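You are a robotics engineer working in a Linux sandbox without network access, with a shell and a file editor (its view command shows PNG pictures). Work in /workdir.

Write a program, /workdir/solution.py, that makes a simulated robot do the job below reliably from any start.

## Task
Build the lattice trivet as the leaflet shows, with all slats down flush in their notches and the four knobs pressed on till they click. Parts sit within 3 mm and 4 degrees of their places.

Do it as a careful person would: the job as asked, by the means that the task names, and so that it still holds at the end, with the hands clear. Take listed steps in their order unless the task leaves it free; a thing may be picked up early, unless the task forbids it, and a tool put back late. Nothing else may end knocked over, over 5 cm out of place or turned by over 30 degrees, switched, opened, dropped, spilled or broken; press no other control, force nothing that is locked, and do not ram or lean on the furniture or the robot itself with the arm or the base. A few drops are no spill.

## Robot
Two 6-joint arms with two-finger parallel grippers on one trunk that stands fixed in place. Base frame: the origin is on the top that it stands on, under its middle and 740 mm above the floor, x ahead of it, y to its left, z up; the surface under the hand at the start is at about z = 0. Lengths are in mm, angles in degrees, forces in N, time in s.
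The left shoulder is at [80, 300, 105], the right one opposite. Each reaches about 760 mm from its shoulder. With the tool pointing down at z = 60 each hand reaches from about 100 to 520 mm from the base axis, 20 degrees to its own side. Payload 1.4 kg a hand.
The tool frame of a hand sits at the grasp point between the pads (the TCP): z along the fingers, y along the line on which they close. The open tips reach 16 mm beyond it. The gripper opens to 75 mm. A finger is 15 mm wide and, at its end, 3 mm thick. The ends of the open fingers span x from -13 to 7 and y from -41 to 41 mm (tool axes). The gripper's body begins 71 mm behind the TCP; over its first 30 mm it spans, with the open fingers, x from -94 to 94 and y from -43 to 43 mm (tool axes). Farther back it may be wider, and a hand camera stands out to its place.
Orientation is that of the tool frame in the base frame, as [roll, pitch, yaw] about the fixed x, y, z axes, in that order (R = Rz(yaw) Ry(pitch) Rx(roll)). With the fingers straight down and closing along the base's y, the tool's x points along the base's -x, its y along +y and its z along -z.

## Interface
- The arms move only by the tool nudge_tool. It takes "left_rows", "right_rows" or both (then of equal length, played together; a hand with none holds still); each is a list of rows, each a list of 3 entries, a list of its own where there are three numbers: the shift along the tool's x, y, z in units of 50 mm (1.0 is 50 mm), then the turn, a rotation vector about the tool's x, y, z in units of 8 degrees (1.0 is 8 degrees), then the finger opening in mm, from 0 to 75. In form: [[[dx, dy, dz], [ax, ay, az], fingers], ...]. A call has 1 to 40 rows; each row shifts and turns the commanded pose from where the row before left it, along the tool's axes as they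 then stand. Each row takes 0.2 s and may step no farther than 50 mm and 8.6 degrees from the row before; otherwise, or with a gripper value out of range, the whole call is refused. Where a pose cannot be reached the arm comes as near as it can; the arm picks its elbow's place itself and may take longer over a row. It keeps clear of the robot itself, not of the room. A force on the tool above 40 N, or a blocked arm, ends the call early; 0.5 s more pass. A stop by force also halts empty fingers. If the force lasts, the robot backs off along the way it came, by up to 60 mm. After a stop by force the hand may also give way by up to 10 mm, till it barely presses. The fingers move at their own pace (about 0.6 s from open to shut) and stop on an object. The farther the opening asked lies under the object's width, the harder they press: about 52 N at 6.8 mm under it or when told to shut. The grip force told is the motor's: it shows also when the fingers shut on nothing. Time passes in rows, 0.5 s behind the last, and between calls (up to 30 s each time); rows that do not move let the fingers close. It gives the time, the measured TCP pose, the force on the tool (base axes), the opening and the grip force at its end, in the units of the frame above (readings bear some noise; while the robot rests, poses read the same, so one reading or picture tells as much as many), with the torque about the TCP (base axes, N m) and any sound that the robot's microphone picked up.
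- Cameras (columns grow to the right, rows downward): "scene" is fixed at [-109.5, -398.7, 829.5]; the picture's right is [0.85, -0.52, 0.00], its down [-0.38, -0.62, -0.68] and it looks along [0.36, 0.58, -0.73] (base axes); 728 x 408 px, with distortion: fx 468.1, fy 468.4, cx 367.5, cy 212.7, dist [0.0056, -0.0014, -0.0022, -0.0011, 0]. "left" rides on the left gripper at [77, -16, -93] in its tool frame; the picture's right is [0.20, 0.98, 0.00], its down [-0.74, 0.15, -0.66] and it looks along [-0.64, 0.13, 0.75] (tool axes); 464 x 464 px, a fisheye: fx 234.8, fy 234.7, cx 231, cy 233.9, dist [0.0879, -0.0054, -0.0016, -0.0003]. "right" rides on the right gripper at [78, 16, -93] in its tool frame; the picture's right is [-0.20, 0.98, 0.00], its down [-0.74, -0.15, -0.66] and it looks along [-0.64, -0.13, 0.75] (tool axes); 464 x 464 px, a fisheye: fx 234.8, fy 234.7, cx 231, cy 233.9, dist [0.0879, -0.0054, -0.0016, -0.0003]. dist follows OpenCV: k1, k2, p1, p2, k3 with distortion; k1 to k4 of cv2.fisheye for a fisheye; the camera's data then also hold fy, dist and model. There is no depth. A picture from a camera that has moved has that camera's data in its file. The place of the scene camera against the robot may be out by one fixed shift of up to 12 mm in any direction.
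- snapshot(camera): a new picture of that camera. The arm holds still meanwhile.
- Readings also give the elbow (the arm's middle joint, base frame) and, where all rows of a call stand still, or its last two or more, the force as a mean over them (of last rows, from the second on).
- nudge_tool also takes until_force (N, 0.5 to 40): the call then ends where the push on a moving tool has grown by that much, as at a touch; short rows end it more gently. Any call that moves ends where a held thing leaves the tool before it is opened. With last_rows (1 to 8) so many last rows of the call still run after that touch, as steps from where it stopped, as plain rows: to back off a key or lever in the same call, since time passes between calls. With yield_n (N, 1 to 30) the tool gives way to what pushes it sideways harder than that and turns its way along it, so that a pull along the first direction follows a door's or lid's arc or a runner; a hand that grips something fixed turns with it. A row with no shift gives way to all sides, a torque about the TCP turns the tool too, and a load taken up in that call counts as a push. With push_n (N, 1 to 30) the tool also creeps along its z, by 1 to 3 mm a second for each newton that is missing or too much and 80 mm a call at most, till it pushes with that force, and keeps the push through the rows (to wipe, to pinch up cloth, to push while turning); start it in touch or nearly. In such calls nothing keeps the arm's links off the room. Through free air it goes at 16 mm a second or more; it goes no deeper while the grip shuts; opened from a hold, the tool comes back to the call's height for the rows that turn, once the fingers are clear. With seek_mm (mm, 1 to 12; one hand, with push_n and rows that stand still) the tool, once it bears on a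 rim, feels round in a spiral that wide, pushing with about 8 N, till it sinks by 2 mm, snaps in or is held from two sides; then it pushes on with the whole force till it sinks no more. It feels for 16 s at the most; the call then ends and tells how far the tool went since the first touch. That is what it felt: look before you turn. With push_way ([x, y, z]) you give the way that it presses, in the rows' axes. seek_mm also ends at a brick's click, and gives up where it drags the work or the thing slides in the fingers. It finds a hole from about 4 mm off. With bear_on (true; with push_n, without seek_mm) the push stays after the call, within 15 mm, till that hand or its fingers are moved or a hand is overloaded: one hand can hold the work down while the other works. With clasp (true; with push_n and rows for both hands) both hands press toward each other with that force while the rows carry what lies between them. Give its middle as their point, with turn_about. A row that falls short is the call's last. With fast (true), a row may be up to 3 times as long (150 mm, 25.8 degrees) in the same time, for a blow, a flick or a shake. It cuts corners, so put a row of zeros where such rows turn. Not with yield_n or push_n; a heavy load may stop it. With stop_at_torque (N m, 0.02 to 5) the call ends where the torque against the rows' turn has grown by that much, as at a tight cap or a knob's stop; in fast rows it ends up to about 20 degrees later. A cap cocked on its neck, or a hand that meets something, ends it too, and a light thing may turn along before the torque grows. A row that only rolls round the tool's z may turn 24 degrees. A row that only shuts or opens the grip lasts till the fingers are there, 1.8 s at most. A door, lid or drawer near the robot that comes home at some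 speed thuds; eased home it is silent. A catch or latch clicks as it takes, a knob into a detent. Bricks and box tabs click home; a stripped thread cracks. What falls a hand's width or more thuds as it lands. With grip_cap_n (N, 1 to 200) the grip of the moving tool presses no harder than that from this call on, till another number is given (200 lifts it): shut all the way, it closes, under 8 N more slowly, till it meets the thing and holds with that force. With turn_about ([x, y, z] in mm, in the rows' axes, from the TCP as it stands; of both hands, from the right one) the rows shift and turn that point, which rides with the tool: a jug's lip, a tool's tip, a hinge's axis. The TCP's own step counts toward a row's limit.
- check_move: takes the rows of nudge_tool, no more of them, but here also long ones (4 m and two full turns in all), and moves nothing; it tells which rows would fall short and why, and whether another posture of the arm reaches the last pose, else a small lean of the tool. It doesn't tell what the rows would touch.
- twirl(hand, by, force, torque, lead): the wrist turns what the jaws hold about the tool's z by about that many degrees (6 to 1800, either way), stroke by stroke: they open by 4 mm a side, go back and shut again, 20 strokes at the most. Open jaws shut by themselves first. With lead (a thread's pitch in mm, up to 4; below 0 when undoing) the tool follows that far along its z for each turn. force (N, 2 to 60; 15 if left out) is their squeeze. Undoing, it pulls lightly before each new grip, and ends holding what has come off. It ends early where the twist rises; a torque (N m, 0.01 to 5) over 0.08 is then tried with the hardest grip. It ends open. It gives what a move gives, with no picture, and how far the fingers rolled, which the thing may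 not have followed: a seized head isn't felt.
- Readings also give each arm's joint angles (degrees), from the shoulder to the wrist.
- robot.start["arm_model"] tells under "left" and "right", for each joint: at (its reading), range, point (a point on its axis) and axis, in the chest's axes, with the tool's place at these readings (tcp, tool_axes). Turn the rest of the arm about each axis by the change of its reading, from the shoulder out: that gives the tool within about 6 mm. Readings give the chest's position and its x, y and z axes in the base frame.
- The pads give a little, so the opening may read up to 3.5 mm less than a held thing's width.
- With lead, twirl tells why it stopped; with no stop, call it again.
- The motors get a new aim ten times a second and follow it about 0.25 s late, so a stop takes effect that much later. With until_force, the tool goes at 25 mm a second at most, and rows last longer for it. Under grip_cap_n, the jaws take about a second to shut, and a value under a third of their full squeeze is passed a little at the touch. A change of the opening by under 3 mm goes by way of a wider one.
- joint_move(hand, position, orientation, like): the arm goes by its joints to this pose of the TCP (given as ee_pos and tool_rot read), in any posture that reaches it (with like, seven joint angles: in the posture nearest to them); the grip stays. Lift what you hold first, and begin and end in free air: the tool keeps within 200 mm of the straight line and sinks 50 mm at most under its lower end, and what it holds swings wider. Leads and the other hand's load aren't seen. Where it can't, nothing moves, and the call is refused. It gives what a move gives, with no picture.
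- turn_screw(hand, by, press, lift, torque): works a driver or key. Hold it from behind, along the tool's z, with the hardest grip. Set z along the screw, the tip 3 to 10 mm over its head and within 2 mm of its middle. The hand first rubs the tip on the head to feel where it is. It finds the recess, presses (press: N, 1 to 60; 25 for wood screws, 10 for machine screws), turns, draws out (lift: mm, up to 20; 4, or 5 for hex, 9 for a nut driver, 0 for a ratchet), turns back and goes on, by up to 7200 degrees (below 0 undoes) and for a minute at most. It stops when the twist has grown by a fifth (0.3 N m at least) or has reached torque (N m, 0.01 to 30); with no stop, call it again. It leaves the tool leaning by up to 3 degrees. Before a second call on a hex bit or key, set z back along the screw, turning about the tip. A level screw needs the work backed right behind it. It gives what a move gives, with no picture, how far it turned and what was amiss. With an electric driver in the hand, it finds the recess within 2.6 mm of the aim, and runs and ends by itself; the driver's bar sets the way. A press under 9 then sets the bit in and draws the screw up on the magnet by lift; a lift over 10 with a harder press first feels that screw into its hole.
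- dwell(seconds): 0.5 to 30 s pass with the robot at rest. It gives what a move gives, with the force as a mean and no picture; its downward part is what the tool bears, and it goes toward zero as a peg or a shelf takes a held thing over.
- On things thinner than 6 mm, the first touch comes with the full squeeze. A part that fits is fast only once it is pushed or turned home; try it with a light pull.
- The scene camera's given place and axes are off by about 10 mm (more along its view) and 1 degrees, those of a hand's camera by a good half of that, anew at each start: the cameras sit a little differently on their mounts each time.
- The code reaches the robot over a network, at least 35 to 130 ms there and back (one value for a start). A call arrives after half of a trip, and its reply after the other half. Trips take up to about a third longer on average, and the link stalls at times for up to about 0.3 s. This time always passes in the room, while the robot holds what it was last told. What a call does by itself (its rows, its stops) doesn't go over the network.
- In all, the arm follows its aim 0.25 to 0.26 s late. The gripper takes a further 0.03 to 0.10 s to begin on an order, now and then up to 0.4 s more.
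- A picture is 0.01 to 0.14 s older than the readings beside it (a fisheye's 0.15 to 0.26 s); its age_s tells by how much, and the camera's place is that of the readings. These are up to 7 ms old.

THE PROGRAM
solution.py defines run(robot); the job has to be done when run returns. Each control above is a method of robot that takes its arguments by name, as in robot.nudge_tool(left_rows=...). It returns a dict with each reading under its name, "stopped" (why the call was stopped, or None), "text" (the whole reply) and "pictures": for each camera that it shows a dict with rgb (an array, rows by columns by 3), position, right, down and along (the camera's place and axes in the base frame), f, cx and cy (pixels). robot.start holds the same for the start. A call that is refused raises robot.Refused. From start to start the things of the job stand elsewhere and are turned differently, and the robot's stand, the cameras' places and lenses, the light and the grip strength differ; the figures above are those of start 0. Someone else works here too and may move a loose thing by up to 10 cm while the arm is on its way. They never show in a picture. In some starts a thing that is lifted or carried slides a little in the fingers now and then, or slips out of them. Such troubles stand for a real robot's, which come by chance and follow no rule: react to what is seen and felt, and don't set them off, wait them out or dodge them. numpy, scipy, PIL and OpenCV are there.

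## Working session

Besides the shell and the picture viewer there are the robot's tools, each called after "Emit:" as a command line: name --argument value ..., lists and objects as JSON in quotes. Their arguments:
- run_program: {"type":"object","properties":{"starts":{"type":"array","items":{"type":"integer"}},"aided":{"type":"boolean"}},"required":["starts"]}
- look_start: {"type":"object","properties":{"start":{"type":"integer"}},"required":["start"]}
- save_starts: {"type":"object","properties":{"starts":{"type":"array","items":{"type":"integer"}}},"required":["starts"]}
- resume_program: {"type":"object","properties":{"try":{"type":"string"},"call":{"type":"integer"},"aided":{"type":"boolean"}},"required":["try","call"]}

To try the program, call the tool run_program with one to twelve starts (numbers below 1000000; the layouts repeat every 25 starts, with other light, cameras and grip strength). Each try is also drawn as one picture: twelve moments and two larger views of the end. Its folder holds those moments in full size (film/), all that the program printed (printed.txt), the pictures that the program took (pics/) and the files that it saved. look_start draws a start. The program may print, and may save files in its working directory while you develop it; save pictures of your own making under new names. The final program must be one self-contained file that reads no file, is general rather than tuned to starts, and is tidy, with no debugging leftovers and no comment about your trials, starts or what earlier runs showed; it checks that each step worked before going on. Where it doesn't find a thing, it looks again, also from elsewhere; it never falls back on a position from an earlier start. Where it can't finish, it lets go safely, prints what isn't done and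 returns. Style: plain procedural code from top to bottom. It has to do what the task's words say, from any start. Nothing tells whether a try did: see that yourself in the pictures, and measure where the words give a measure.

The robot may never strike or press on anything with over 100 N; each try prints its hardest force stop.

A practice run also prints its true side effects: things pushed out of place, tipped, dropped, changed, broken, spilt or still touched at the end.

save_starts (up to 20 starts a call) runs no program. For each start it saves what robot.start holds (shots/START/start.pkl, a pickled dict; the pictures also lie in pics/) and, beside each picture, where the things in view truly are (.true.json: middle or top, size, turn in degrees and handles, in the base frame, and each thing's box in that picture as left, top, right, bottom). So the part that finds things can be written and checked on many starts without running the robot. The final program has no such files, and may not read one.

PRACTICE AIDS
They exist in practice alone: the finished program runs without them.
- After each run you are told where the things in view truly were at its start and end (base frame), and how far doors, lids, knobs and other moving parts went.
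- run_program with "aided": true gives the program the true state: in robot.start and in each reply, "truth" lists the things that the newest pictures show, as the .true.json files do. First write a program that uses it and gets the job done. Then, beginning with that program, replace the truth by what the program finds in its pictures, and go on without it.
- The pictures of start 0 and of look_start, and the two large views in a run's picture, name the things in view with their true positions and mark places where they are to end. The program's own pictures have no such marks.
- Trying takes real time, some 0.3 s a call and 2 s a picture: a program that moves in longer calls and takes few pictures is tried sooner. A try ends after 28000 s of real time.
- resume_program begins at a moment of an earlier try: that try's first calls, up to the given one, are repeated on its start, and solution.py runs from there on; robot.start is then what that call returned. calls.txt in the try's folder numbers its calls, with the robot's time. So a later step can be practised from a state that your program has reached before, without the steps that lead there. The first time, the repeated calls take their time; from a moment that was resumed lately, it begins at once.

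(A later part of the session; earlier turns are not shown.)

```bash
cd /workdir; cat dev/dbg.py dev/build.py dev/x_all.py; wc -l dev/fake.py
```

```text
# ================================================================ practice only
import pickle, traceback, time, copy, builtins
np.set_printoptions(precision=2, suppress=True, linewidth=200)
LOG, DBG = [], {'clock': 0, 'n': 0, 'calls': 0, 'cell': None, 'pics': 0}
TXT = open('log.txt', 'w')


def print(*a):
    builtins.print('%4.0f c%d' % (DBG['clock'], DBG['calls']), *a, file=TXT, flush=True)


def note(tag, **kw):
    LOG.append((tag, copy.deepcopy(kw)))


def save_log():
    pickle.dump(LOG, open('log.pkl', 'wb'))


def slim(view):
    return {k: view[k] for k in ('pose', 'dist', 'model', 'f', 'fy', 'cx', 'cy', 'opening', 'id', 'read q') if k in view}


def state(cell):
    return {k: ({a: b for a, b in v.items() if a != 'robot'} if k in ('left', 'right') else v) for k, v in cell.items() if k not in ('map', 'weight')}


class Spy:
    def __init__(self, robot):
        self.robot, self.start, self.Refused = robot, robot.start, robot.Refused

    def __getattr__(self, name):
        def call(**kw):
            DBG['calls'] += 1
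            if DBG['clock'] > DBG.get('limit', 1500): raise RuntimeError('time is up')
            r = getattr(self.robot, name)(**kw)
            DBG['clock'] = r.get('clock', DBG['clock'])
            DBG['last'] = r
            if name == 'snapshot':
                p = r['pictures'][kw['camera']]
                p['id'] = DBG['pics'] = DBG['calls']
                cv2.imwrite('v%04d.png' % p['id'], p['rgb'][..., ::-1])
                if r.get('truth'): note('truth', id=p['id'], things=r['truth'])
            if name == 'check_move' and 'short' in r['text']: print('   check:', r['text'][-200:])
            keys = set(r) - DBG.setdefault('keys', set(self.start))
            if keys: print('   KEYS', {k: str(r[k])[:80] for k in keys}); DBG['keys'] |= keys
            if r.get('stopped'): print('   STOP', r['stopped'])
            extra = [l for l in r['text'].split('\n') if any(w in l.lower() for w in ('sound', 'click', 'thud', 'heard', 'short', 'left the', 'seek', 'sank', 'slip', 'microphone'))]
            if extra and name != 'check_move': print('   TEXT', extra)
            return r
        return call


def traced(name, after):
    f = globals().get(name)
    if f is None: return

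    def g(*a, **k):
        t = time.process_time()
        try:
            r = f(*a, **k)
        except Trouble as e:
            print(name, 'TROUBLE', e)
            raise
        DBG['cpu'] = time.process_time() - t
        after(r, *a, **k)
        return r
    globals()[name] = g


def place_text(T):
    return '(%.0f,%.0f,%.0f)' % (*T[:2, 3], yaw_of(T))


def grip_text(g):
    return 'x%d/l%d' % (round((g @ [-2.5, 0, 9, 1])[0]), round(gap(inv(DOWN) @ g)[4]))


def _follow(r, arm, path, free=True):
    print('   move', len(path), 'z%.0f' % tool_pose(arm, arm['goal'])[2, 3], 'miss', gap(arm['pose'], tool_pose(arm, arm['goal'])), 'F', r[arm['name'] + '_contact_force'], 'w', arm['width'])
    note('move', id=DBG['calls'], arm=arm['name'], path=np.array(path), q=arm['q'], lag=arm['lag'], free=free)


def _fit(r, view, outline, T, spread, reaches=None):
    if 'id' in view:
        pts = outline(inv(r[0])[:3, 3])[0]
        note('fit', view=slim(view), T0=T, T=r[0], hits=r[1], share=r[2], pts=pts.astype(np.float16))
        print('      fit v%d n%d hits %d share %.2f' % (view['id'], len(pts), r[1], r[2]), gap(inv(T) @ r[0]))


def _state(r, cell, *a, **k):
    DBG['cell'] = cell
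    note('state', id=DBG['calls'], cell=state(cell), map=(cell['map'] * 255).astype(np.uint8) if DBG.get('maps') else None)


def _list(r, cell):
    DBG['cell'] = cell
    print('   parts', ' '.join('%s%s%.2f' % (p['kind'][0], place_text(p['pose']), p['match']) for p in cell['parts']), 'cpu %.1f' % DBG['cpu'])
    im = (cell['map'] @ np.array([[60, 90, 60], [255, 255, 255], [0, 255, 255], [0, 128, 255], [255, 0, 0], [0, 0, 255]], np.float32)).astype(np.uint8)
    for p in cell['parts']:
        a, b = [tuple(int(v) for v in np.round((x[:2] - MAP[0, 0, :2]) / CELL)[::-1]) for x in apply(p['pose'], [[-LENGTH[p['kind']] / 2, 0, 0], [LENGTH[p['kind']] / 2, 0, 0]])]
        cv2.line(im, a, b, (255, 0, 255), 1)
    cv2.imwrite('m%04d.png' % DBG['calls'], im[::-1, ::-1])


traced('follow', _follow)
traced('fit_outline', _fit)
traced('list_parts', _list)
traced('survey', lambda r, cell, arm: (print('KNOWN', arm['name'], arm['errors'], 'cam', gap(arm['camera'], arm['given camera']), 'frame', place_text(cell['frame']), 'leaflet', place_text(cell['leaflet']), 'cpu %.1f' % DBG['cpu']), _state(r, cell)))
traced('plan_fetch', lambda p, cell, kind, place: print('PLAN', kind, p['arm']['name'], place_text(p['pose']), grip_text(p['grip']), 'cost %.0f' % p['cost'], p['final'], 'cpu %.1f' % DBG['cpu']))
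traced('take', lambda *a: None)
traced('feel_table', lambda r, arm, T, grip: print('  TABLE %.1f' % r[2, 3], 'at', place_text(r)))
traced('press_knob', lambda r, cell, place, target: print('  PRESSED', cell['left']['clicked']))
traced('pick_up', lambda r, cell, plan, T: (print('TAKEN', plan['part']['kind'], plan['arm']['width'], gap(plan['arm']['load']['pose'], inv(plan['grip']))), _state(r, cell)))
traced('colour_share', lambda r, view, kind, T: print('      colour', kind, '%.2f seen %.2f' % r))
traced('see_both', lambda r, cell, place, *a, **k: (print('  MISS', r[1], 'frame', place_text(cell['frame']), 'load', gap(inv(cell['left']['load']['pose']), DOWN)), _state(r, cell)))
traced('see_placed', lambda r, cell, view, kind, place: (print('PLACED', kind, r and r[1]), _state(r, cell)))
traced('offset_from', lambda r, arm, target: print('  HEIGHT', r))
traced('put_down', lambda r, cell, arm, place: print('PUT'))
traced('build', lambda r, cell, kind, place: (print('BUILT' if r else 'FAILED', kind), _state(r, cell), save_log()))
traced('travel', lambda *a, **k: None)
_run = run


def run(robot):
    note('start', s=robot.start)
    try:
        (main if 'main' in globals() else _run)(Spy(robot))
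    except Exception:
        print(traceback.format_exc())
    finally:
        print('END cpu %.0f' % time.process_time())
        save_log()
import sys,glob
parts=[open(f).read().strip('\n') for f in sorted(glob.glob('dev/p[0-9]_*.py'))]
if len(sys.argv)>1:
    parts+=[open('dev/dbg.py').read()]+[open('dev/'+f).read() for f in sys.argv[1:]]
open('solution.py','w').write('\n\n\n'.join(parts)+'\n')
DBG['limit'] = 1300
145 dev/fake.py
```

```bash
cd /workdir; cat dev/fake.py; export OMP_NUM_THREADS=1 OPENBLAS_NUM_THREADS=1; (python3 dev/fake.py 4 1 msdf > /tmp/f4.txt 2>&1 &) ; python3 dev/fake.py 19 1 msdf > /tmp/f19.txt 2>&1; sleep 20; tail -15 /tmp/f4.txt /tmp/f19.txt
```

```text
# offline stand-in: python3 dev/fake.py LAYOUT [seed] [faults: m(ove) s(lide) d(rop) f(rame)]
import sys,os,pickle,glob,time,json
n=int(sys.argv[1]); seed=int(sys.argv[2]) if len(sys.argv)>2 else 0; faults=sys.argv[3] if len(sys.argv)>3 else ''
src=''.join(open(f).read()+'\n' for f in sorted(glob.glob('/workdir/dev/p[0-9]_*.py')))+open('/workdir/dev/dbg.py').read()
for x in sys.argv[4:]: src+=open('/workdir/dev/'+x).read()
d='/tmp/fake/%d_%d%s'%(n,seed,faults); os.system('rm -rf '+d); os.makedirs(d); os.chdir(d); open('s.py','w').write(src)
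exec(compile(src,d+'/s.py','exec'),globals())
rg=np.random.default_rng(seed*100+n)
LAY=pickle.load(open('/workdir/dev/lay.pkl','rb'))[n]
G=np.array([-.15,-.44]); BR={'table':140,'knob':200,'pale':175,'frame':85,'long':48,'red':45}
RGB={k:BR[k]*np.exp([G[0]+c[0],0,G[1]+c[1]]) for k,c in COLOURS.items()}
LIGHT=np.array([.35,.2,.9])
class Robot:
    class Refused(Exception): pass
    def __init__(s):
        s.start=pickle.load(open('/workdir/shots/%d/start.pkl'%n,'rb')); s.clock=0; s.pics=0
        s.arms={k:make_arm(s,k) for k in('left','right')}
        for k,a in s.arms.items():
            a['errors']=rg.normal(0,[.3,.4,.4,.6,1.8,1.8,.2,.3,.3]); a['camera']=a['given camera']@pose(rg.normal([0,0,9],2.5),rg.normal(0,.3,3)); a['held']=None; a['sound']=''
            p=s.start['pictures'][k]; v,u=np.indices((464,464)); x,y=(u-p['cx'])/p['f'],(v-p['cy'])/p['fy']; r=np.hypot(x,y)+1e-9
            th=np.linspace(0,1.7,400); th=np.interp(r,th*np.polyval([*p['dist'][3::-1],1],th**2),th)
            a['rays']=np.stack([np.sin(th)*x/r,np.sin(th)*y/r,np.cos(th)],-1).astype(np.float32); a['tp']=s.true(a,a['read q'])
        s.frame=LAY['frame']; s.parts=[dict(kind=p['kind'],pose=p['pose'].copy(),inside=False) for p in LAY['parts']]; s.todo={f:rg.integers(0,13) for f in faults}; s.picks=0
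    def true(s,a,q): return tool_pose(a,q+joint_errors(a,q))
    def reply(s,stopped=None):
        r={'stopped':stopped,'clock':s.clock,'text':'ok'}
        for k,a in s.arms.items():
            T=tool_pose(a,a['read q']); r['text']+=a['sound']; r.update({'heard':'snap'} if a['sound'] else {}); a['sound']=''
            r.update({k+'_ee_pos':list(T[:3,3].round(1)),k+'_tool_rot':list(Rotation.from_matrix(T[:3,:3]).as_euler('xyz',degrees=True).round(1)),k+'_grip_width':a['width'],k+'_contact_force':[0,0,round(a.get('F',0),1)]})
        return r
    def check_move(s,**k): return {'text':'fine'}
    def joint_move(s,hand,position,orientation,like):
        s.arms[hand]['aim']=pose(position,np.degrees(Rotation.from_euler('xyz',orientation,degrees=True).as_rotvec())); s.clock+=.9; return s.reply()
    def place_of(s,p,T):
        best=None
        for kind,pl in JOBS:
            if kind!=p['kind']: continue
            for h in (np.eye(4),HALF_TURN):
                t=s.frame@pl@h; m=gap(inv(t)@T)
                if kind=='knob': m[3:]=0
                if best is None or norm(m[:2])+abs(m[5])<norm(best[1][:2])+abs(best[1][5]): best=t,m
        return best
    def support(s,p,T):
        t,m=s.place_of(p,T); k=p['kind']; rim=8 if k=='knob' else 20
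        loc=apply(inv(s.frame)@T,grid(np.linspace(-.5,.5,21)*LENGTH[k],[0],[0]))
        if not((abs(loc[:,0])<128)&(abs(loc[:,1])<103)).any(): p['inside']=False; return T,max(0,-T[2,3])
        if m[2]>rim: p['inside']=False; return T,0
        if not p['inside']:
            p['inside']=(norm(m[:2])<2.2) if k=='knob' else (at_ends(k,m)[0]<1.5 and abs(m[0])<10)
            if not p['inside']: return T,rim-m[2]
        floor=0
        if k in('pale','red'):
            off=max([abs(s.place_of(o,o['pose'])[1][0]) for o in s.parts if o['kind']=='long' and o['inside']]+[0])
            if (abs(m[0])>1.7 and p.get('z',20)>9) or off>1.5: floor=10
        p['z']=max(m[2],floor)
        if k=='knob': return pose([*(t[:2,3]-T[:2,3]),0])@T,max(0,-m[2])
        return t@pose([m[0] if k=='long' or p['z']>9 else np.clip(m[0],-.5,.5),np.clip(m[1],-.3,.3),m[2]],[m[3],m[4],np.clip(m[5],-.05,.05)]),max(0,floor-m[2])
    def row(s,a,row):
        if norm(row[0])>1.001 or norm(row[1])>8.6/8: raise s.Refused('row too long %s'%row)
        a['aim']=a['aim']@pose(np.array(row[0])*50,np.array(row[1])*8); cmd,sp=solve(a,a['aim'])
        if sp<-3: print('FAKE out of reach',sp)
        q=a.get('free',a['read q']); band=np.array([.55,.7,.7,.8,.9,.8]); e=cmd-q; moving=abs(e)>band+.12
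        a['free']=q=np.where(moving,cmd-np.sign(e)*(band+rg.normal(0,.09,6)),q); T=s.true(a,q); a['F']=0; p=a['held']
        if p:
            P,up=s.support(p,T@a['rel']); p['pose']=raised(P,up); T=p['pose']@inv(a['rel']); a['F']=up*1.1; q=motor_angles(a,solve(a,T)[0])
            if p['kind']=='knob' and p['inside'] and a['F']>9 and not p.get('click') and s.place_of(p,p['pose'])[1][2]<1: p['click']=True; a['sound']='\nheard: snap'
        low=apply(T,grid([7,-3.9],[-a['width']/2,a['width']/2],[17.1]))[:,2].min()
        if low<0: T=raised(T,-low); q=motor_angles(a,solve(a,raised(T,.12*low))[0]); a['F']=-low*1.1
        a['read q']=q; a['tp']=T; s.clock+=.2
        if p and p['pose'][2,3]>35 and rg.random()<.08:
            if s.todo.get('s',99)<s.picks: del s.todo['s']; a['rel']=pose([rg.normal(0,3),0,rg.normal(2,2)],[0,rg.normal(0,3)*(p['kind']!='knob'),0])@a['rel']; print('FAKE slide')
            if s.todo.get('d',99)<s.picks: del s.todo['d']; print('FAKE drop'); s.drop(a); a['width']=0; return 'the held thing left the tool'
        if not p and row[2]>0:
            near=min(s.parts,key=lambda o:norm(o['pose'][:3,3]-T[:3,3]))
            if s.todo.get('m',99)<=s.picks and T[2,3]<100 and norm(near['pose'][:3,3]-T[:3,3])<110 and not near['inside']:
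                for _ in range(200):
                    P=pose([*rg.uniform(-70,70,2),0])@near['pose']; sp=lambda k,P:apply(P,grid(np.linspace(-.5,.5,21)*LENGTH[k],[0],[0]))
                    if all(norm(sp(near['kind'],P)[:,None]-sp(o['kind'],o['pose']),axis=2).min()>25 for o in s.parts if o is not near) and s.support(dict(near),P)[1]==0 and apply(inv(LAY['leaflet']),sp(near['kind'],P))[:,0].max()<-15 and distance(s.arms['left'],sp(near['kind'],P)).min()>120: near['pose']=P; print('FAKE moved',near['kind']); del s.todo['m']; break
        if p and s.todo.get('f',99)<s.picks and 150<norm(T[:2,3]-s.frame[:2,3])<220:
            M=pose([*rg.uniform(-35,5,2),0]); s.frame=M@s.frame; del s.todo['f']; print('FAKE frame moved',M[:2,3])
            for o in s.parts:
                if o['inside']: o['pose']=M@o['pose']
        if p and row[2]>a['width']+1: s.drop(a)
        if not a['held']:
            for o in s.parts:
                w=21 if o['kind']=='knob' else 12; pad=apply(inv(o['pose'])@T,[[0,0,10]])[0]
                if row[2]<w<a['width'] and abs(pad[0])<LENGTH[o['kind']]/2-3 and 0<pad[2]<24 and abs(pad[1])<(a['width']-w)/2:
                    a['held']=o; a['rel']=between_pads(o['kind'],inv(T)@o['pose']); a['width']=w-.7; s.picks+=1; print('FAKE gripped at',pad); break
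            else: a['width']=row[2]
        pts=apply(T,hand_points(a,a['width']))
        if pts[:,2].min()<-2: print('FAKE hand in table',pts[:,2].min())
        if a['F']>40: return 'force'
    def drop(s,a):
        p=a['held']; a['held']=None; t,m=s.place_of(p,p['pose'])
        if p['inside'] and m[2]<19:
            P,up=s.support(p,t@pose([m[0],m[1],0])); p['pose']=raised(P,up)
        else:
            P=level(*p['pose'][:2,3],yaw_of(p['pose'])); print('FAKE released at height',p['pose'][2,3]); p['pose']=raised(P,28*(s.support(dict(p),P)[1]>0)); p['inside']=False
    def nudge_tool(s,left_rows=None,right_rows=None):
        a=s.arms['left' if left_rows else 'right']; s.clock+=.6; assert len(left_rows or right_rows)<=40; json.dumps(left_rows or right_rows)
        for row in left_rows or right_rows:
            why=s.row(a,row)
            if why: a['aim']=tool_pose(a,a['read q']); return s.reply(why)
        return s.reply()
    def snapshot(s,camera):
        a=s.arms[camera]; pic=dict(s.start['pictures'][camera]); C=a['tp']@a['camera']; view=dict(pic,pose=C); s.pics+=1
        D=a['rays']@C[:3,:3].T.astype(np.float32); eye=C[:3,3]; depth=np.where(D[...,2]<-.01,-eye[2]/np.minimum(D[...,2],-.01),1e5); im=np.where((depth<1100)[...,None],RGB['table'],[70,70,80]).astype(np.float32); isheld=np.zeros(depth.shape,bool)
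        def window(T,lo,hi):
            px=pixels_of(view,apply(T,grid(*[np.linspace(lo[i],hi[i],2+int((hi[i]-lo[i])/25)) for i in range(3)]))); u0,v0=np.clip(px.min(0)-3,0,464).astype(int); u1,v1=np.clip(px.max(0)+4,0,464).astype(int); return np.s_[v0:v1,u0:u1]
        def put(w,t,hit,N,col,held):
            hit=hit&(t<depth[w])&(t>0); depth[w][hit]=t[hit]; im[w][hit]=col*(.55+.45*np.clip(N[hit]@LIGHT,-.3,1))[:,None]; isheld[w][hit]=held
        def boxes(T,bs,col,held=False):
            e=apply(inv(T),[eye])[0].astype(np.float32)
            for lo,hi in np.float32(bs):
                w=window(T,lo,hi); d=D[w]@T[:3,:3].astype(np.float32)+1e-9
                if d.size==0: continue
                A,B=(lo-e)/d,(hi-e)/d; en=np.minimum(A,B); ex=np.maximum(A,B); t=np.maximum(np.maximum(en[...,0],en[...,1]),en[...,2])
                put(w,t,t<np.minimum(np.minimum(ex[...,0],ex[...,1]),ex[...,2]),(-np.sign(d)*(en==t[...,None]))@T[:3,:3].T,col,held)
        boxes(s.frame,FRAME['boxes'],RGB['frame']); boxes(LAY['leaflet']@SHEET,[[[0,-210,0],[2,210,297]]],RGB['knob']*1.2)
        for p in s.parts:
            if p['kind']!='knob': boxes(p['pose'],SHAPES[p['kind']]['boxes'],RGB[p['kind']],p is a['held']); continue
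            w=window(p['pose'],[-11,-11,0],[11,11,22]); M=p['pose'][:3,:3]/KNOB_AXES; c=(apply(p['pose'],[KNOB_MIDDLE])[0]-eye)@M; d=D[w]@M; A=(d*d).sum(-1); b=d@c; disc=b*b-A*(c@c-1); t=(b-np.sqrt(disc.clip(0)))/A
            put(w,t,disc>0,(d*t[...,None]-c)@p['pose'][:3,:3].T*.5+[0,0,.5],RGB['knob'],p is a['held'])
        im2=im.copy()
        for side in(-1,1):
            f,b=finger_lines(a['width'],side); m=np.zeros((464*4,464*4),np.uint8)
            for i in range(5):
                c=np.vstack([f[i:i+2],b[i:i+2],f[i:i+2]*[1,0,1]+[0,side*a['width']/2,0]])
                cv2.fillPoly(m,[cv2.convexHull(np.round((project(view,apply(inv(a['camera']),c))+.5)*4-.5).astype(np.int32))],255)
            m=cv2.resize(m,(464,464),interpolation=cv2.INTER_AREA)[...,None]/255; im2=im2*(1-m)+m*25
        im2[isheld]=im[isheld]; pic['rgb']=np.clip(blurred(im2,.7)+rg.normal(0,1.5,im.shape),0,255).astype(np.uint8); s.clock+=.15
        return {'pictures':{camera:pic},'text':'','stopped':None}
R=Robot(); t=time.time()
def _true_err(kind,T,view):
    a=R.arms[view['arm']['name']]; Tt=a['tp']@a['camera']@inv(view['pose'])@T
    c=[gap(inv(p['pose']@h)@Tt) for p in R.parts if p['kind']==kind for h in (np.eye(4),HALF_TURN)]
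    m=min(c,key=lambda m:norm(m)); return m*([1]*3+[kind!='knob']*3)
traced('measure',lambda r,view,kind,*a: r is not None and print('  TRUE measure',_true_err(kind,r,view)))
traced('see_load',lambda r,view: print('  TRUE load',_true_err(view['arm']['load']['kind'],r,view)))
traced('see_placed',lambda r,cell,view,kind,place: r is not None and print('  TRUE placed',_true_err(kind,r[0],view)))
traced('survey',lambda r,cell,arm: print('  TRUE errors',R.arms[arm['name']]['errors'],'camera err',gap(arm['camera'],R.arms[arm['name']]['camera']),'frame err',gap(cell['frame'],R.frame)))
if os.environ.get('JOBS'): JOBS_ALL=JOBS; _run=lambda robot:[build(c,*j) for c in [set_up(robot)] for j in eval(os.environ['JOBS'])]
run(R)
ok=[p['inside'] and norm(R.place_of(p,p['pose'])[1][:3])<2 for p in R.parts]
builtins.print('layout',n,faults,'done %d/13'%sum(ok),'clock %.0f pics %d cpu %.0f'%(R.clock,R.pics,time.time()-t),'|',os.popen("grep -h 'FAKE [hosdmf]\\|part: \\|Error' log.txt | cut -c1-90 | head -8 | tr '\\n' ';'").read())tail: option used in invalid context -- 1
```

```bash
cd /workdir; for f in /tmp/f4.txt /tmp/f19.txt; do tail -n 15 $f; echo; done
```

```text
layout 4 msdf done 13/13 clock 725 pics 120 cpu 160 |  239 c161 FAKE moved red; 292 c195 FAKE drop; 295 c196 pale part: the move was cut short: the held thing left the tool; 370 c249 FAKE frame moved [ -8.75 -28.43]; 377 c254 red part: the frame has been moved; 430 c288 FAKE slide;

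layout 19 msdf done 13/13 clock 664 pics 112 cpu 146 |   97 c61 FAKE moved long; 114 c69 FAKE slide; 154 c91 FAKE frame moved [ 1.2  -2.84]; 417 c260 FAKE drop; 419 c261 red part: the move was cut short: the held thing left the tool;
```

```bash
cd /workdir; python3 dev/build.py x_all.py; python3 -c "import ast;ast.parse(open('solution.py').read())"; wc solution.py
```

```text
 1745 10509 80944 solution.py
```

Emit:
run_program --starts '[4,14,19,25,26,27,38,40,45,46,47,35]' --aided true

```text
start 4: the program ran to its end; ended at 1137 s after 572 calls; force stops 0; side effects: none; picture: runs/017_start4/film.png
truly, at the start (base frame, mm): trivet frame middle [375.0, 175.0, 18.0], turned -137.0 degrees; long slat middle [381.0, 410.0, 10.0], turned -149.0 degrees; long slat middle [517.0, 452.0, 10.0], turned -131.0 degrees; long slat middle [530.0, 410.0, 10.0], turned -134.0 degrees; long slat middle [601.0, 403.0, 10.0], turned -138.0 degrees; short slat middle [70.0, 54.0, 10.0], turned -51.0 degrees; short slat middle [262.0, 47.0, 10.0], turned -48.0 degrees; short slat middle [220.0, 17.0, 10.0], turned -39.0 degrees; short slat middle [209.0, -154.0, 10.0], turned -12.0 degrees; short slat middle [177.0, 3.0, 10.0], turned -45.0 degrees; corner knob middle [636.0, 367.0, 11.0], turned 22.0 degrees; corner knob middle [685.0, 253.0, 11.0], turned 48.0 degrees; corner knob middle [578.0, 308.0, 11.0], turned 41.0 degrees; corner knob middle [485.0, 299.0, 11.0], turned 26.0 degrees; art brush middle [258.0, -416.0, 125.0], turned -20.0 degrees; art brush middle [261.0, -429.0, 126.0], turned -17.0 degrees
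truly, at the end (base frame, mm): trivet frame middle [317.0, 213.0, 18.0], turned -109.0 degrees; long slat middle [368.0, 195.0, 18.0], turned -109.0 degrees; long slat middle [334.0, 207.0, 18.0], turned -109.0 degrees; long slat middle [300.0, 218.0, 18.0], turned -109.0 degrees; long slat middle [266.0, 231.0, 18.0], turned 71.0 degrees; short slat middle [342.0, 284.0, 18.0], turned -19.0 degrees; short slat middle [304.0, 177.0, 18.0], turned -19.0 degrees; short slat middle [292.0, 141.0, 18.0], turned -19.0 degrees; short slat middle [329.0, 248.0, 18.0], turned 161.0 degrees; short slat middle [317.0, 212.0, 18.0], turned -19.0 degrees; corner knob middle [365.0, 75.0, 39.0], turned -31.0 degrees; corner knob middle [193.0, 135.0, 39.0], turned -15.0 degrees; corner knob middle [441.0, 290.0, 39.0], turned 69.0 degrees; corner knob middle [269.0, 350.0, 39.0], turned -54.0 degrees; art brush middle [258.0, -416.0, 125.0], turned -20.0 degrees; art brush middle [261.0, -429.0, 126.0], turned -17.0 degrees

start 14: the program ran to its end; ended at 912 s after 476 calls; force stops 0; side effects: none; picture: runs/017_start14/film.png
truly, at the start (base frame, mm): trivet frame middle [244.0, 172.0, 18.0], turned -88.0 degrees; long slat middle [153.0, 467.0, 10.0], turned -104.0 degrees; long slat middle [235.0, 473.0, 10.0], turned -91.0 degrees; long slat middle [269.0, 462.0, 10.0], turned -90.0 degrees; long slat middle [314.0, 451.0, 10.0], turned -95.0 degrees; short slat middle [343.0, -119.0, 10.0], turned -7.0 degrees; short slat middle [233.0, 19.0, 10.0], turned 1.0 degrees; short slat middle [267.0, -41.0, 10.0], turned 1.0 degrees; short slat middle [345.0, -203.0, 10.0], turned 16.0 degrees; short slat middle [263.0, -74.0, 10.0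], turned 2.0 degrees; corner knob middle [486.0, 467.0, 11.0], turned 73.0 degrees; corner knob middle [364.0, 463.0, 11.0], turned 99.0 degrees; corner knob middle [359.0, 409.0, 11.0], turned 98.0 degrees; corner knob middle [363.0, 350.0, 11.0], turned 90.0 degrees; art brush middle [627.0, -311.0, 125.0], turned 25.0 degrees; tall glass middle [618.0, -329.0, 75.0], turned -70.0 degrees
truly, at the end (base frame, mm): trivet frame middle [244.0, 172.0, 18.0], turned -88.0 degrees; long slat middle [190.0, 170.0, 18.0], turned 92.0 degrees; long slat middle [298.0, 174.0, 18.0], turned 92.0 degrees; long slat middle [262.0, 173.0, 18.0], turned 92.0 degrees; long slat middle [226.0, 172.0, 18.0], turned 92.0 degrees; short slat middle [242.0, 248.0, 18.0], turned 2.0 degrees; short slat middle [245.0, 134.0, 18.0], turned 2.0 degrees; short slat middle [247.0, 96.0, 18.0], turned 2.0 degrees; short slat middle [243.0, 210.0, 18.0], turned -178.0 degrees; short slat middle [244.0, 172.0, 18.0], turned 2.0 degrees; corner knob middle [157.0, 55.0, 39.0], turned -17.0 degrees; corner knob middle [339.0, 61.0, 39.0], turned 57.0 degrees; corner knob middle [150.0, 283.0, 39.0], turned 107.0 degrees; leaflet middle [530.0, 183.0, 133.0], turned -103.0 degrees; art brush middle [627.0, -311.0, 125.0], turned 25.0 degrees

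start 19: the program ran to its end; ended at 886 s after 478 calls; force stops 0; side effects: none; picture: runs/017_start19/film.png
truly, at the start (base frame, mm): trivet frame middle [271.0, 173.0, 18.0], turned -95.0 degrees; long slat middle [132.0, 462.0, 10.0], turned -87.0 degrees; long slat middle [199.0, 466.0, 10.0], turned -86.0 degrees; long slat middle [271.0, 465.0, 10.0], turned -86.0 degrees; long slat middle [326.0, 498.0, 10.0], turned -90.0 degrees; short slat middle [336.0, -117.0, 10.0], turned -3.0 degrees; short slat middle [258.0, 1.0, 10.0], turned 2.0 degrees; short slat middle [279.0, -43.0, 10.0], turned -2.0 degrees; short slat middle [269.0, -180.0, 10.0], turned -18.0 degrees; short slat middle [314.0, -80.0, 10.0], turned 3.0 degrees; corner knob middle [400.0, 545.0, 11.0], turned 80.0 degrees; corner knob middle [414.0, 383.0, 11.0], turned 70.0 degrees; corner knob middle [374.0, 424.0, 11.0], turned 89.0 degrees; corner knob middle [439.0, 342.0, 11.0], turned 91.0 degrees; art brush middle [627.0, -311.0, 125.0], turned 25.0 degrees; tall glass middle [618.0, -329.0, 75.0], turned -70.0 degrees
truly, at the end (base frame, mm): trivet frame middle [271.0, 173.0, 18.0], turned -95.0 degrees; long slat middle [253.0, 175.0, 18.0], turned 85.0 degrees; long slat middle [217.0, 178.0, 18.0], turned 85.0 degrees; long slat middle [325.0, 168.0, 18.0], turned -95.0 degrees; long slat middle [289.0, 172.0, 18.0], turned 85.0 degrees; short slat middle [278.0, 249.0, 18.0], turned -5.0 degrees; short slat middle [268.0, 135.0, 18.0], turned -5.0 degrees; short slat middle [264.0, 98.0, 18.0], turned -5.0 degrees; short slat middle [274.0, 211.0, 18.0], turned 175.0 degrees; short slat middle [271.0, 173.0, 18.0], turned -5.0 degrees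; corner knob middle [352.0, 52.0, 39.0], turned 1.0 degrees; corner knob middle [372.0, 279.0, 39.0], turned 4.0 degrees; corner knob middle [190.0, 295.0, 39.0], turned 97.0 degrees; corner knob middle [171.0, 67.0, 39.0], turned 39.0 degrees; art brush middle [627.0, -311.0, 125.0], turned 25.0 degrees

start 25: the program ran to its end; ended at 703 s after 368 calls; force stops 0; side effects: none; picture: runs/017_start25/film.png
truly, at the start (base frame, mm): trivet frame middle [246.0, 233.0, 18.0], turned -95.0 degrees; long slat middle [111.0, 503.0, 10.0], turned -90.0 degrees; long slat middle [175.0, 542.0, 10.0], turned -104.0 degrees; long slat middle [259.0, 546.0, 10.0], turned -80.0 degrees; long slat middle [313.0, 512.0, 10.0], turned -90.0 degrees; short slat middle [238.0, -76.0, 10.0], turned -3.0 degrees; short slat middle [272.0, 66.0, 10.0], turned 6.0 degrees; short slat middle [272.0, 12.0, 10.0], turned -1.0 degrees; short slat middle [272.0, -138.0, 10.0], turned -4.0 degrees; short slat middle [258.0, -28.0, 10.0], turned -5.0 degrees; corner knob middle [435.0, 531.0, 11.0], turned 125.0 degrees; corner knob middle [434.0, 429.0, 11.0], turned 57.0 degrees; corner knob middle [359.0, 482.0, 11.0], turned 67.0 degrees; corner knob middle [349.0, 429.0, 11.0], turned 111.0 degrees; tall glass middle [618.0, -279.0, 75.0], turned -70.0 degrees; art brush middle [627.0, -261.0, 125.0], turned 25.0 degrees
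truly, at the end (base frame, mm): trivet frame middle [246.0, 232.0, 18.0], turned -95.0 degrees; long slat middle [192.0, 236.0, 18.0], turned 85.0 degrees; long slat middle [300.0, 227.0, 18.0], turned 85.0 degrees; long slat middle [264.0, 230.0, 18.0], turned -95.0 degrees; long slat middle [228.0, 233.0, 18.0], turned -95.0 degrees; short slat middle [252.0, 307.0, 18.0], turned -5.0 degrees; short slat middle [243.0, 194.0, 18.0], turned -5.0 degrees; short slat middle [240.0, 156.0, 18.0], turned -5.0 degrees; short slat middle [249.0, 270.0, 18.0], turned 175.0 degrees; short slat middle [246.0, 232.0, 18.0], turned -5.0 degrees; corner knob middle [146.0, 126.0, 39.0], turned 137.0 degrees; corner knob middle [328.0, 111.0, 39.0], turned 57.0 degrees; corner knob middle [346.0, 338.0, 39.0], turned 44.0 degrees; corner knob middle [165.0, 353.0, 39.0], turned 158.0 degrees

start 26: the program ran to its end; ended at 1152 s after 612 calls; force stops 0; side effects: none; picture: runs/017_start26/film.png
truly, at the start (base frame, mm): trivet frame middle [322.0, 195.0, 18.0], turned -137.0 degrees; long slat middle [394.0, 498.0, 10.0], turned -157.0 degrees; long slat middle [508.0, 470.0, 10.0], turned -126.0 degrees; long slat middle [530.0, 378.0, 10.0], turned -132.0 degrees; long slat middle [600.0, 384.0, 10.0], turned -131.0 degrees; short slat middle [108.0, 6.0, 10.0], turned -43.0 degrees; short slat middle [219.0, 68.0, 10.0], turned -48.0 degrees; short slat middle [208.0, 34.0, 10.0], turned -45.0 degrees; short slat middle [170.0, -158.0, 10.0], turned -40.0 degrees; short slat middle [214.0, -39.0, 10.0], turned -52.0 degrees; corner knob middle [712.0, 337.0, 11.0], turned 34.0 degrees; corner knob middle [613.0, 330.0, 11.0], turned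 47.0 degrees; corner knob middle [583.0, 291.0, 11.0], turned 44.0 degrees; corner knob middle [548.0, 235.0, 11.0], turned 52.0 degrees; art brush middle [258.0, -416.0, 125.0], turned -20.0 degrees; art brush middle [261.0, -429.0, 126.0], turned -17.0 degrees
truly, at the end (base frame, mm): trivet frame middle [353.0, 148.0, 18.0], turned -137.0 degrees; long slat middle [390.0, 109.0, 18.0], turned -137.0 degrees; long slat middle [365.0, 135.0, 18.0], turned -137.0 degrees; long slat middle [340.0, 161.0, 18.0], turned -137.0 degrees; long slat middle [316.0, 187.0, 18.0], turned -137.0 degrees; short slat middle [408.0, 201.0, 18.0], turned -47.0 degrees; short slat middle [380.0, 174.0, 18.0], turned -46.0 degrees; short slat middle [353.0, 148.0, 18.0], turned -47.0 degrees; corner knob middle [717.0, 333.0, 11.0], turned 28.0 degrees; corner knob middle [498.0, 160.0, 39.0], turned 40.0 degrees; corner knob middle [373.0, 293.0, 39.0], turned -19.0 degrees; art brush middle [258.0, -416.0, 125.0], turned -20.0 degrees; art brush middle [261.0, -429.0, 126.0], turned -17.0 degrees; masking tape middle [962.0, 297.0, 13.0], turned -165.0 degrees; art brush middle [249.0, -442.0, 126.0], turned -65.0 degrees; art brush middle [237.0, -443.0, 126.0], turned -97.0 degrees

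start 27: the program ran to its end; ended at 1008 s after 551 calls; force stops 0; side effects: none; picture: runs/017_start27/film.png
truly, at the start (base frame, mm): trivet frame middle [344.0, 180.0, 18.0], turned -132.0 degrees; long slat middle [398.0, 487.0, 10.0], turned -134.0 degrees; long slat middle [481.0, 457.0, 10.0], turned -121.0 degrees; long slat middle [521.0, 406.0, 10.0], turned -137.0 degrees; long slat middle [583.0, 384.0, 10.0], turned -137.0 degrees; short slat middle [140.0, -15.0, 10.0], turned -39.0 degrees; short slat middle [243.0, 56.0, 10.0], turned -43.0 degrees; short slat middle [212.0, 16.0, 10.0], turned -41.0 degrees; short slat middle [129.0, -105.0, 10.0], turned -60.0 degrees; short slat middle [177.0, 3.0, 10.0], turned -45.0 degrees; corner knob middle [683.0, 353.0, 11.0], turned 28.0 degrees; corner knob middle [672.0, 302.0, 11.0], turned 52.0 degrees; corner knob middle [612.0, 300.0, 11.0], turned 62.0 degrees; corner knob middle [528.0, 231.0, 11.0], turned 35.0 degrees; art brush middle [258.0, -416.0, 125.0], turned -20.0 degrees; art brush middle [261.0, -429.0, 126.0], turned -17.0 degrees
truly, at the end (base frame, mm): trivet frame middle [341.0, 183.0, 18.0], turned -132.0 degrees; long slat middle [381.0, 147.0, 18.0], turned -132.0 degrees; long slat middle [354.0, 171.0, 18.0], turned -132.0 degrees; long slat middle [328.0, 195.0, 18.0], turned -132.0 degrees; long slat middle [301.0, 219.0, 18.0], turned -132.0 degrees; short slat middle [392.0, 240.0, 18.0], turned -42.0 degrees; short slat middle [316.0, 155.0, 18.0], turned -42.0 degrees; short slat middle [290.0, 127.0, 18.0], turned -42.0 degrees; short slat middle [366.0, 212.0, 18.0], turned -42.0 degrees; short slat middle [341.0, 183.0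, 18.0], turned -42.0 degrees; corner knob middle [333.0, 37.0, 39.0], turned -41.0 degrees; corner knob middle [197.0, 159.0, 39.0], turned 111.0 degrees; corner knob middle [485.0, 207.0, 39.0], turned 14.0 degrees; corner knob middle [349.0, 329.0, 39.0], turned 47.0 degrees; art brush middle [258.0, -416.0, 125.0], turned -20.0 degrees; art brush middle [261.0, -429.0, 126.0], turned -17.0 degrees

start 38: the program ran to its end; ended at 966 s after 516 calls; force stops 0; side effects: none; picture: runs/017_start38/film.png
truly, at the start (base frame, mm): trivet frame middle [335.0, 194.0, 18.0], turned -127.0 degrees; long slat middle [457.0, 491.0, 10.0], turned -104.0 degrees; long slat middle [531.0, 416.0, 10.0], turned -135.0 degrees; long slat middle [549.0, 384.0, 10.0], turned -136.0 degrees; long slat middle [612.0, 381.0, 10.0], turned -139.0 degrees; short slat middle [103.0, 10.0, 10.0], turned -46.0 degrees; short slat middle [237.0, 53.0, 10.0], turned -43.0 degrees; short slat middle [223.0, 15.0, 10.0], turned -44.0 degrees; short slat middle [149.0, -149.0, 10.0], turned -73.0 degrees; short slat middle [190.0, -23.0, 10.0], turned -45.0 degrees; corner knob middle [728.0, 277.0, 11.0], turned 59.0 degrees; corner knob middle [642.0, 297.0, 11.0], turned 52.0 degrees; corner knob middle [646.0, 217.0, 11.0], turned 12.0 degrees; corner knob middle [546.0, 162.0, 11.0], turned 31.0 degrees; art brush middle [258.0, -416.0, 125.0], turned -20.0 degrees; art brush middle [261.0, -429.0, 126.0], turned -17.0 degrees
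truly, at the end (base frame, mm): trivet frame middle [335.0, 193.0, 18.0], turned -127.0 degrees; long slat middle [378.0, 161.0, 18.0], turned -127.0 degrees; long slat middle [349.0, 183.0, 18.0], turned -127.0 degrees; long slat middle [320.0, 204.0, 18.0], turned -127.0 degrees; long slat middle [292.0, 226.0, 18.0], turned 53.0 degrees; short slat middle [380.0, 254.0, 18.0], turned -37.0 degrees; short slat middle [312.0, 163.0, 18.0], turned -37.0 degrees; short slat middle [289.0, 133.0, 18.0], turned -37.0 degrees; short slat middle [358.0, 224.0, 18.0], turned -37.0 degrees; short slat middle [335.0, 193.0, 18.0], turned -37.0 degrees; corner knob middle [194.0, 157.0, 39.0], turned 94.0 degrees; corner knob middle [476.0, 229.0, 39.0], turned 13.0 degrees; corner knob middle [339.0, 48.0, 39.0], turned -50.0 degrees; corner knob middle [331.0, 339.0, 39.0], turned 169.0 degrees; art brush middle [258.0, -416.0, 125.0], turned -20.0 degrees; art brush middle [261.0, -429.0, 126.0], turned -17.0 degrees

start 40: the program ran to its end; ended at 944 s after 469 calls; force stops 0; side effects: none; picture: runs/017_start40/film.png
truly, at the start (base frame, mm): trivet frame middle [242.0, 129.0, 18.0], turned -94.0 degrees; long slat middle [169.0, 415.0, 10.0], turned -91.0 degrees; long slat middle [228.0, 403.0, 10.0], turned -84.0 degrees; long slat middle [269.0, 412.0, 10.0], turned -90.0 degrees; long slat middle [297.0, 444.0, 10.0], turned -90.0 degrees; short slat middle [256.0, -173.0, 10.0], turned 4.0 degrees; short slat middle [293.0, -32.0, 10.0], turned -5.0 degrees; short slat middle [236.0, -82.0, 10.0], turned -7.0 degrees; short slat middle [267.0, -234.0, 10.0], turned -7.0 degrees; short slat middle [259.0, -125.0, 10.0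], turned -1.0 degrees; corner knob middle [366.0, 459.0, 11.0], turned 92.0 degrees; corner knob middle [368.0, 411.0, 11.0], turned 118.0 degrees; corner knob middle [370.0, 368.0, 11.0], turned 89.0 degrees; corner knob middle [342.0, 329.0, 11.0], turned 92.0 degrees; tall glass middle [618.0, -379.0, 75.0], turned -70.0 degrees; masking tape middle [620.0, 640.0, 13.0], turned -120.0 degrees
truly, at the end (base frame, mm): trivet frame middle [243.0, 129.0, 18.0], turned -94.0 degrees; long slat middle [189.0, 133.0, 18.0], turned 86.0 degrees; long slat middle [297.0, 126.0, 18.0], turned 86.0 degrees; long slat middle [261.0, 128.0, 18.0], turned 86.0 degrees; long slat middle [225.0, 131.0, 18.0], turned 86.0 degrees; short slat middle [248.0, 205.0, 18.0], turned -4.0 degrees; short slat middle [241.0, 92.0, 18.0], turned -4.0 degrees; short slat middle [239.0, 54.0, 18.0], turned -4.0 degrees; short slat middle [246.0, 167.0, 18.0], turned 176.0 degrees; short slat middle [244.0, 130.0, 18.0], turned -4.0 degrees; corner knob middle [342.0, 237.0, 39.0], turned 34.0 degrees; corner knob middle [145.0, 21.0, 39.0], turned -60.0 degrees; corner knob middle [327.0, 10.0, 39.0], turned 8.0 degrees; corner knob middle [160.0, 249.0, 39.0], turned 42.0 degrees; leaflet middle [544.0, 249.0, 133.0], turned -79.0 degrees

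start 45: the program ran to its end; ended at 1304 s after 675 calls; force stops 0; side effects: none; picture: runs/017_start45/film.png
truly, at the start (base frame, mm): trivet frame middle [387.0, 161.0, 18.0], turned -135.0 degrees; long slat middle [325.0, 434.0, 10.0], turned -107.0 degrees; long slat middle [411.0, 380.0, 10.0], turned -138.0 degrees; long slat middle [527.0, 420.0, 10.0], turned -135.0 degrees; long slat middle [670.0, 280.0, 10.0], turned -135.0 degrees; short slat middle [123.0, -7.0, 10.0], turned -53.0 degrees; short slat middle [159.0, 140.0, 10.0], turned -47.0 degrees; short slat middle [228.0, 15.0, 10.0], turned -49.0 degrees; short slat middle [160.0, -129.0, 10.0], turned -43.0 degrees; short slat middle [179.0, -2.0, 10.0], turned -45.0 degrees; corner knob middle [716.0, 241.0, 11.0], turned 58.0 degrees; corner knob middle [643.0, 168.0, 11.0], turned 66.0 degrees; corner knob middle [601.0, 145.0, 11.0], turned 51.0 degrees; corner knob middle [568.0, 278.0, 11.0], turned 56.0 degrees; art brush middle [258.0, -416.0, 125.0], turned -20.0 degrees; art brush middle [261.0, -429.0, 126.0], turned -17.0 degrees
truly, at the end (base frame, mm): trivet frame middle [387.0, 160.0, 18.0], turned -135.0 degrees; long slat middle [426.0, 122.0, 18.0], turned -135.0 degrees; long slat middle [400.0, 148.0, 18.0], turned -135.0 degrees; long slat middle [375.0, 173.0, 18.0], turned -135.0 degrees; long slat middle [349.0, 199.0, 18.0], turned -135.0 degrees; short slat middle [441.0, 214.0, 18.0], turned -45.0 degrees; short slat middle [414.0, 188.0, 18.0], turned -45.0 degrees; short slat middle [334.0, 107.0, 18.0], turned -45.0 degrees; short slat middle [360.0, 134.0, 18.0], turned -45.0 degrees; short slat middle [388.0, 161.0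, 18.0], turned -45.0 degrees; corner knob middle [716.0, 241.0, 11.0], turned 58.0 degrees; corner knob middle [532.0, 177.0, 39.0], turned 56.0 degrees; corner knob middle [371.0, 16.0, 39.0], turned 29.0 degrees; corner knob middle [404.0, 305.0, 39.0], turned 12.0 degrees; art brush middle [258.0, -416.0, 125.0], turned -20.0 degrees; art brush middle [261.0, -429.0, 126.0], turned -17.0 degrees

start 46: the program ran to its end; ended at 832 s after 420 calls; force stops 0; side effects: none; picture: runs/017_start46/film.png
truly, at the start (base frame, mm): trivet frame middle [296.0, 124.0, 18.0], turned -92.0 degrees; long slat middle [149.0, 314.0, 10.0], turned -87.0 degrees; long slat middle [210.0, 448.0, 10.0], turned -98.0 degrees; long slat middle [271.0, 403.0, 10.0], turned -95.0 degrees; long slat middle [328.0, 397.0, 10.0], turned -91.0 degrees; short slat middle [253.0, -165.0, 10.0], turned 1.0 degrees; short slat middle [307.0, -34.0, 10.0], turned -4.0 degrees; short slat middle [291.0, -80.0, 10.0], turned 5.0 degrees; short slat middle [229.0, -236.0, 10.0], turned -22.0 degrees; short slat middle [244.0, -128.0, 10.0], turned -1.0 degrees; corner knob middle [415.0, 478.0, 11.0], turned 115.0 degrees; corner knob middle [399.0, 416.0, 11.0], turned 78.0 degrees; corner knob middle [401.0, 342.0, 11.0], turned 77.0 degrees; corner knob middle [394.0, 295.0, 11.0], turned 77.0 degrees; leaflet middle [540.0, 188.0, 133.0], turned -89.0 degrees; tall glass middle [618.0, -379.0, 75.0], turned -70.0 degrees
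truly, at the end (base frame, mm): trivet frame middle [296.0, 124.0, 18.0], turned -92.0 degrees; long slat middle [350.0, 122.0, 18.0], turned -92.0 degrees; long slat middle [242.0, 126.0, 18.0], turned 88.0 degrees; long slat middle [278.0, 125.0, 18.0], turned 88.0 degrees; long slat middle [314.0, 124.0, 18.0], turned 88.0 degrees; short slat middle [293.0, 48.0, 18.0], turned 178.0 degrees; short slat middle [297.0, 162.0, 18.0], turned -2.0 degrees; short slat middle [299.0, 200.0, 18.0], turned -2.0 degrees; short slat middle [294.0, 86.0, 18.0], turned -2.0 degrees; short slat middle [296.0, 124.0, 18.0], turned -2.0 degrees; corner knob middle [383.0, 7.0, 39.0], turned 41.0 degrees; corner knob middle [201.0, 14.0, 39.0], turned -93.0 degrees; corner knob middle [391.0, 235.0, 39.0], turned 68.0 degrees; corner knob middle [209.0, 242.0, 39.0], turned -2.0 degrees; leaflet middle [540.0, 188.0, 133.0], turned -89.0 degrees

start 47: the program ran to its end; ended at 741 s after 399 calls; force stops 0; side effects: none; picture: runs/017_start47/film.png
truly, at the start (base frame, mm): trivet frame middle [343.0, 202.0, 18.0], turned -131.0 degrees; long slat middle [380.0, 481.0, 10.0], turned -118.0 degrees; long slat middle [527.0, 424.0, 10.0], turned -137.0 degrees; long slat middle [485.0, 455.0, 10.0], turned -137.0 degrees; long slat middle [575.0, 408.0, 10.0], turned -129.0 degrees; short slat middle [147.0, -14.0, 10.0], turned -48.0 degrees; short slat middle [210.0, 93.0, 10.0], turned -48.0 degrees; short slat middle [234.0, 10.0, 10.0], turned -43.0 degrees; short slat middle [132.0, -89.0, 10.0], turned -63.0 degrees; short slat middle [185.0, 6.0, 10.0], turned -49.0 degrees; corner knob middle [713.0, 313.0, 11.0], turned 57.0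 degrees; corner knob middle [504.0, 268.0, 11.0], turned 55.0 degrees; corner knob middle [581.0, 308.0, 11.0], turned 8.0 degrees; corner knob middle [542.0, 239.0, 11.0], turned 31.0 degrees; art brush middle [258.0, -416.0, 125.0], turned -20.0 degrees; art brush middle [261.0, -429.0, 126.0], turned -17.0 degrees
truly, at the end (base frame, mm): trivet frame middle [344.0, 202.0, 18.0], turned -131.0 degrees; long slat middle [385.0, 167.0, 18.0], turned -131.0 degrees; long slat middle [330.0, 214.0, 18.0], turned -131.0 degrees; long slat middle [357.0, 190.0, 18.0], turned -131.0 degrees; long slat middle [303.0, 237.0, 18.0], turned -131.0 degrees; short slat middle [393.0, 260.0, 18.0], turned -41.0 degrees; short slat middle [319.0, 173.0, 18.0], turned -41.0 degrees; short slat middle [294.0, 145.0, 18.0], turned -41.0 degrees; short slat middle [368.0, 231.0, 18.0], turned -41.0 degrees; short slat middle [344.0, 202.0, 18.0], turned -41.0 degrees; corner knob middle [713.0, 313.0, 11.0], turned 57.0 degrees; corner knob middle [349.0, 348.0, 39.0], turned -26.0 degrees; corner knob middle [487.0, 229.0, 39.0], turned -19.0 degrees; masking tape middle [962.0, 297.0, 13.0], turned -165.0 degrees; art brush middle [258.0, -416.0, 125.0], turned -20.0 degrees; art brush middle [261.0, -429.0, 126.0], turned -17.0 degrees

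start 35: the program ran to its end; ended at 857 s after 440 calls; force stops 0; side effects: none; picture: runs/017_start35/film.png
truly, at the start (base frame, mm): trivet frame middle [235.0, 132.0, 18.0], turned -80.0 degrees; long slat middle [151.0, 432.0, 10.0], turned -91.0 degrees; long slat middle [217.0, 448.0, 10.0], turned -84.0 degrees; long slat middle [264.0, 429.0, 10.0], turned -87.0 degrees; long slat middle [307.0, 441.0, 10.0], turned -93.0 degrees; short slat middle [385.0, -178.0, 10.0], turned -3.0 degrees; short slat middle [225.0, -37.0, 10.0], turned -3.0 degrees; short slat middle [265.0, -79.0, 10.0], turned 3.0 degrees; short slat middle [300.0, -224.0, 10.0], turned 0.0 degrees; short slat middle [309.0, -125.0, 10.0], turned -2.0 degrees; corner knob middle [352.0, 495.0, 11.0], turned 119.0 degrees; corner knob middle [355.0, 410.0, 11.0], turned 106.0 degrees; corner knob middle [363.0, 355.0, 11.0], turned 90.0 degrees; corner knob middle [351.0, 313.0, 11.0], turned 87.0 degrees; art brush middle [627.0, -361.0, 125.0], turned 25.0 degrees; tall glass middle [618.0, -379.0, 75.0], turned -70.0 degrees
truly, at the end (base frame, mm): trivet frame middle [235.0, 131.0, 18.0], turned -80.0 degrees; long slat middle [288.0, 140.0, 18.0], turned 100.0 degrees; long slat middle [181.0, 122.0, 18.0], turned 100.0 degrees; long slat middle [217.0, 128.0, 18.0], turned 100.0 degrees; long slat middle [252.0, 134.0, 18.0], turned 100.0 degrees; short slat middle [247.0, 56.0, 18.0], turned 10.0 degrees; short slat middle [228.0, 169.0, 18.0], turned 10.0 degrees; short slat middle [222.0, 206.0, 18.0], turned 10.0 degrees; short slat middle [241.0, 94.0, 18.0], turned -170.0 degrees; short slat middle [235.0, 131.0, 18.0], turned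 9.0 degrees; corner knob middle [343.0, 34.0, 39.0], turned 37.0 degrees; corner knob middle [164.0, 4.0, 39.0], turned -10.0 degrees; corner knob middle [306.0, 259.0, 39.0], turned 103.0 degrees; corner knob middle [126.0, 229.0, 39.0], turned 142.0 degrees; leaflet middle [534.0, 200.0, 133.0], turned -78.0 degrees
```

```bash
cd /workdir; for s in 4 14 19 25 26 27 38 40 45 46 47 35; do echo "== $s: $(tail -n 2 runs/017_start$s/log.txt | tr '\n' ' ' | cut -c1-120)"; grep -h "part: \|STOP\|Error" runs/017_start$s/log.txt | cut -c1-110 | head -14; done
```

```text
== 4: 1137 c572 The trivet is built. 1137 c572 END cpu 182 
  90 c43 long part: the frame is not where it was
 178 c86 long part: the frame is not where it was
== 14:  912 c476 The trivet is built.  912 c476 END cpu 151 
 724 c380 knob part: the knob part cannot be lined up
== 19:  886 c478 The trivet is built.  886 c478 END cpu 144 
 441 c232 pale part: the move was cut short: out of reach
 704 c380 red part: the fingers closed to 0.1 mm
== 25:  703 c368 The trivet is built.  703 c368 END cpu 112 
== 26:  1152 c612 END cpu 191 
  87 c43 long part: the frame is not where it was
 726 c394 red part: the fingers closed to 0.0 mm
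 746 c407 red part: the fingers closed to 0.0 mm
 889 c482 knob part: there is no free way
 889 c482 knob part: there is no free way
 889 c482 knob part: there is no free way
1116 c590 knob part: the fingers closed to 0.0 mm
1132 c600 knob part: the knob part has gone
== 27: 1008 c551 The trivet is built. 1008 c551 END cpu 155 
 368 c204 long part: the long part has gone
== 38:  966 c516 The trivet is built.  966 c516 END cpu 152 
 810 c439 knob part: no knob part is in sight and within reach
== 40:  944 c469 The trivet is built.  944 c469 END cpu 147 
== 45:  1304 c676 END cpu 219 
 635 c335 knob part: the part is not in the fingers as it should be
 680 c359 knob part: the part is not in the fingers as it should be
 849 c446 knob part: no knob part is in sight and within reach
 905 c474 knob part: no knob part is in sight and within reach
 967 c505 knob part: no knob part is in sight and within reach
1027 c536 knob part: no knob part is in sight and within reach
1084 c564 knob part: no knob part is in sight and within reach
1146 c595 knob part: no knob part is in sight and within reach
1210 c626 knob part: no knob part is in sight and within reach
1267 c654 knob part: no knob part is in sight and within reach
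    if DBG['clock'] > DBG.get('limit', 1500): raise RuntimeError('time is up')
RuntimeError: time is up
== 46:  832 c420 The trivet is built.  832 c420 END cpu 121 
== 47:   741 c399 END cpu 127 
== 35:  857 c440 The trivet is built.  857 c440 END cpu 126 
 794 c405 knob part: the part is not in the fingers as it should be
```

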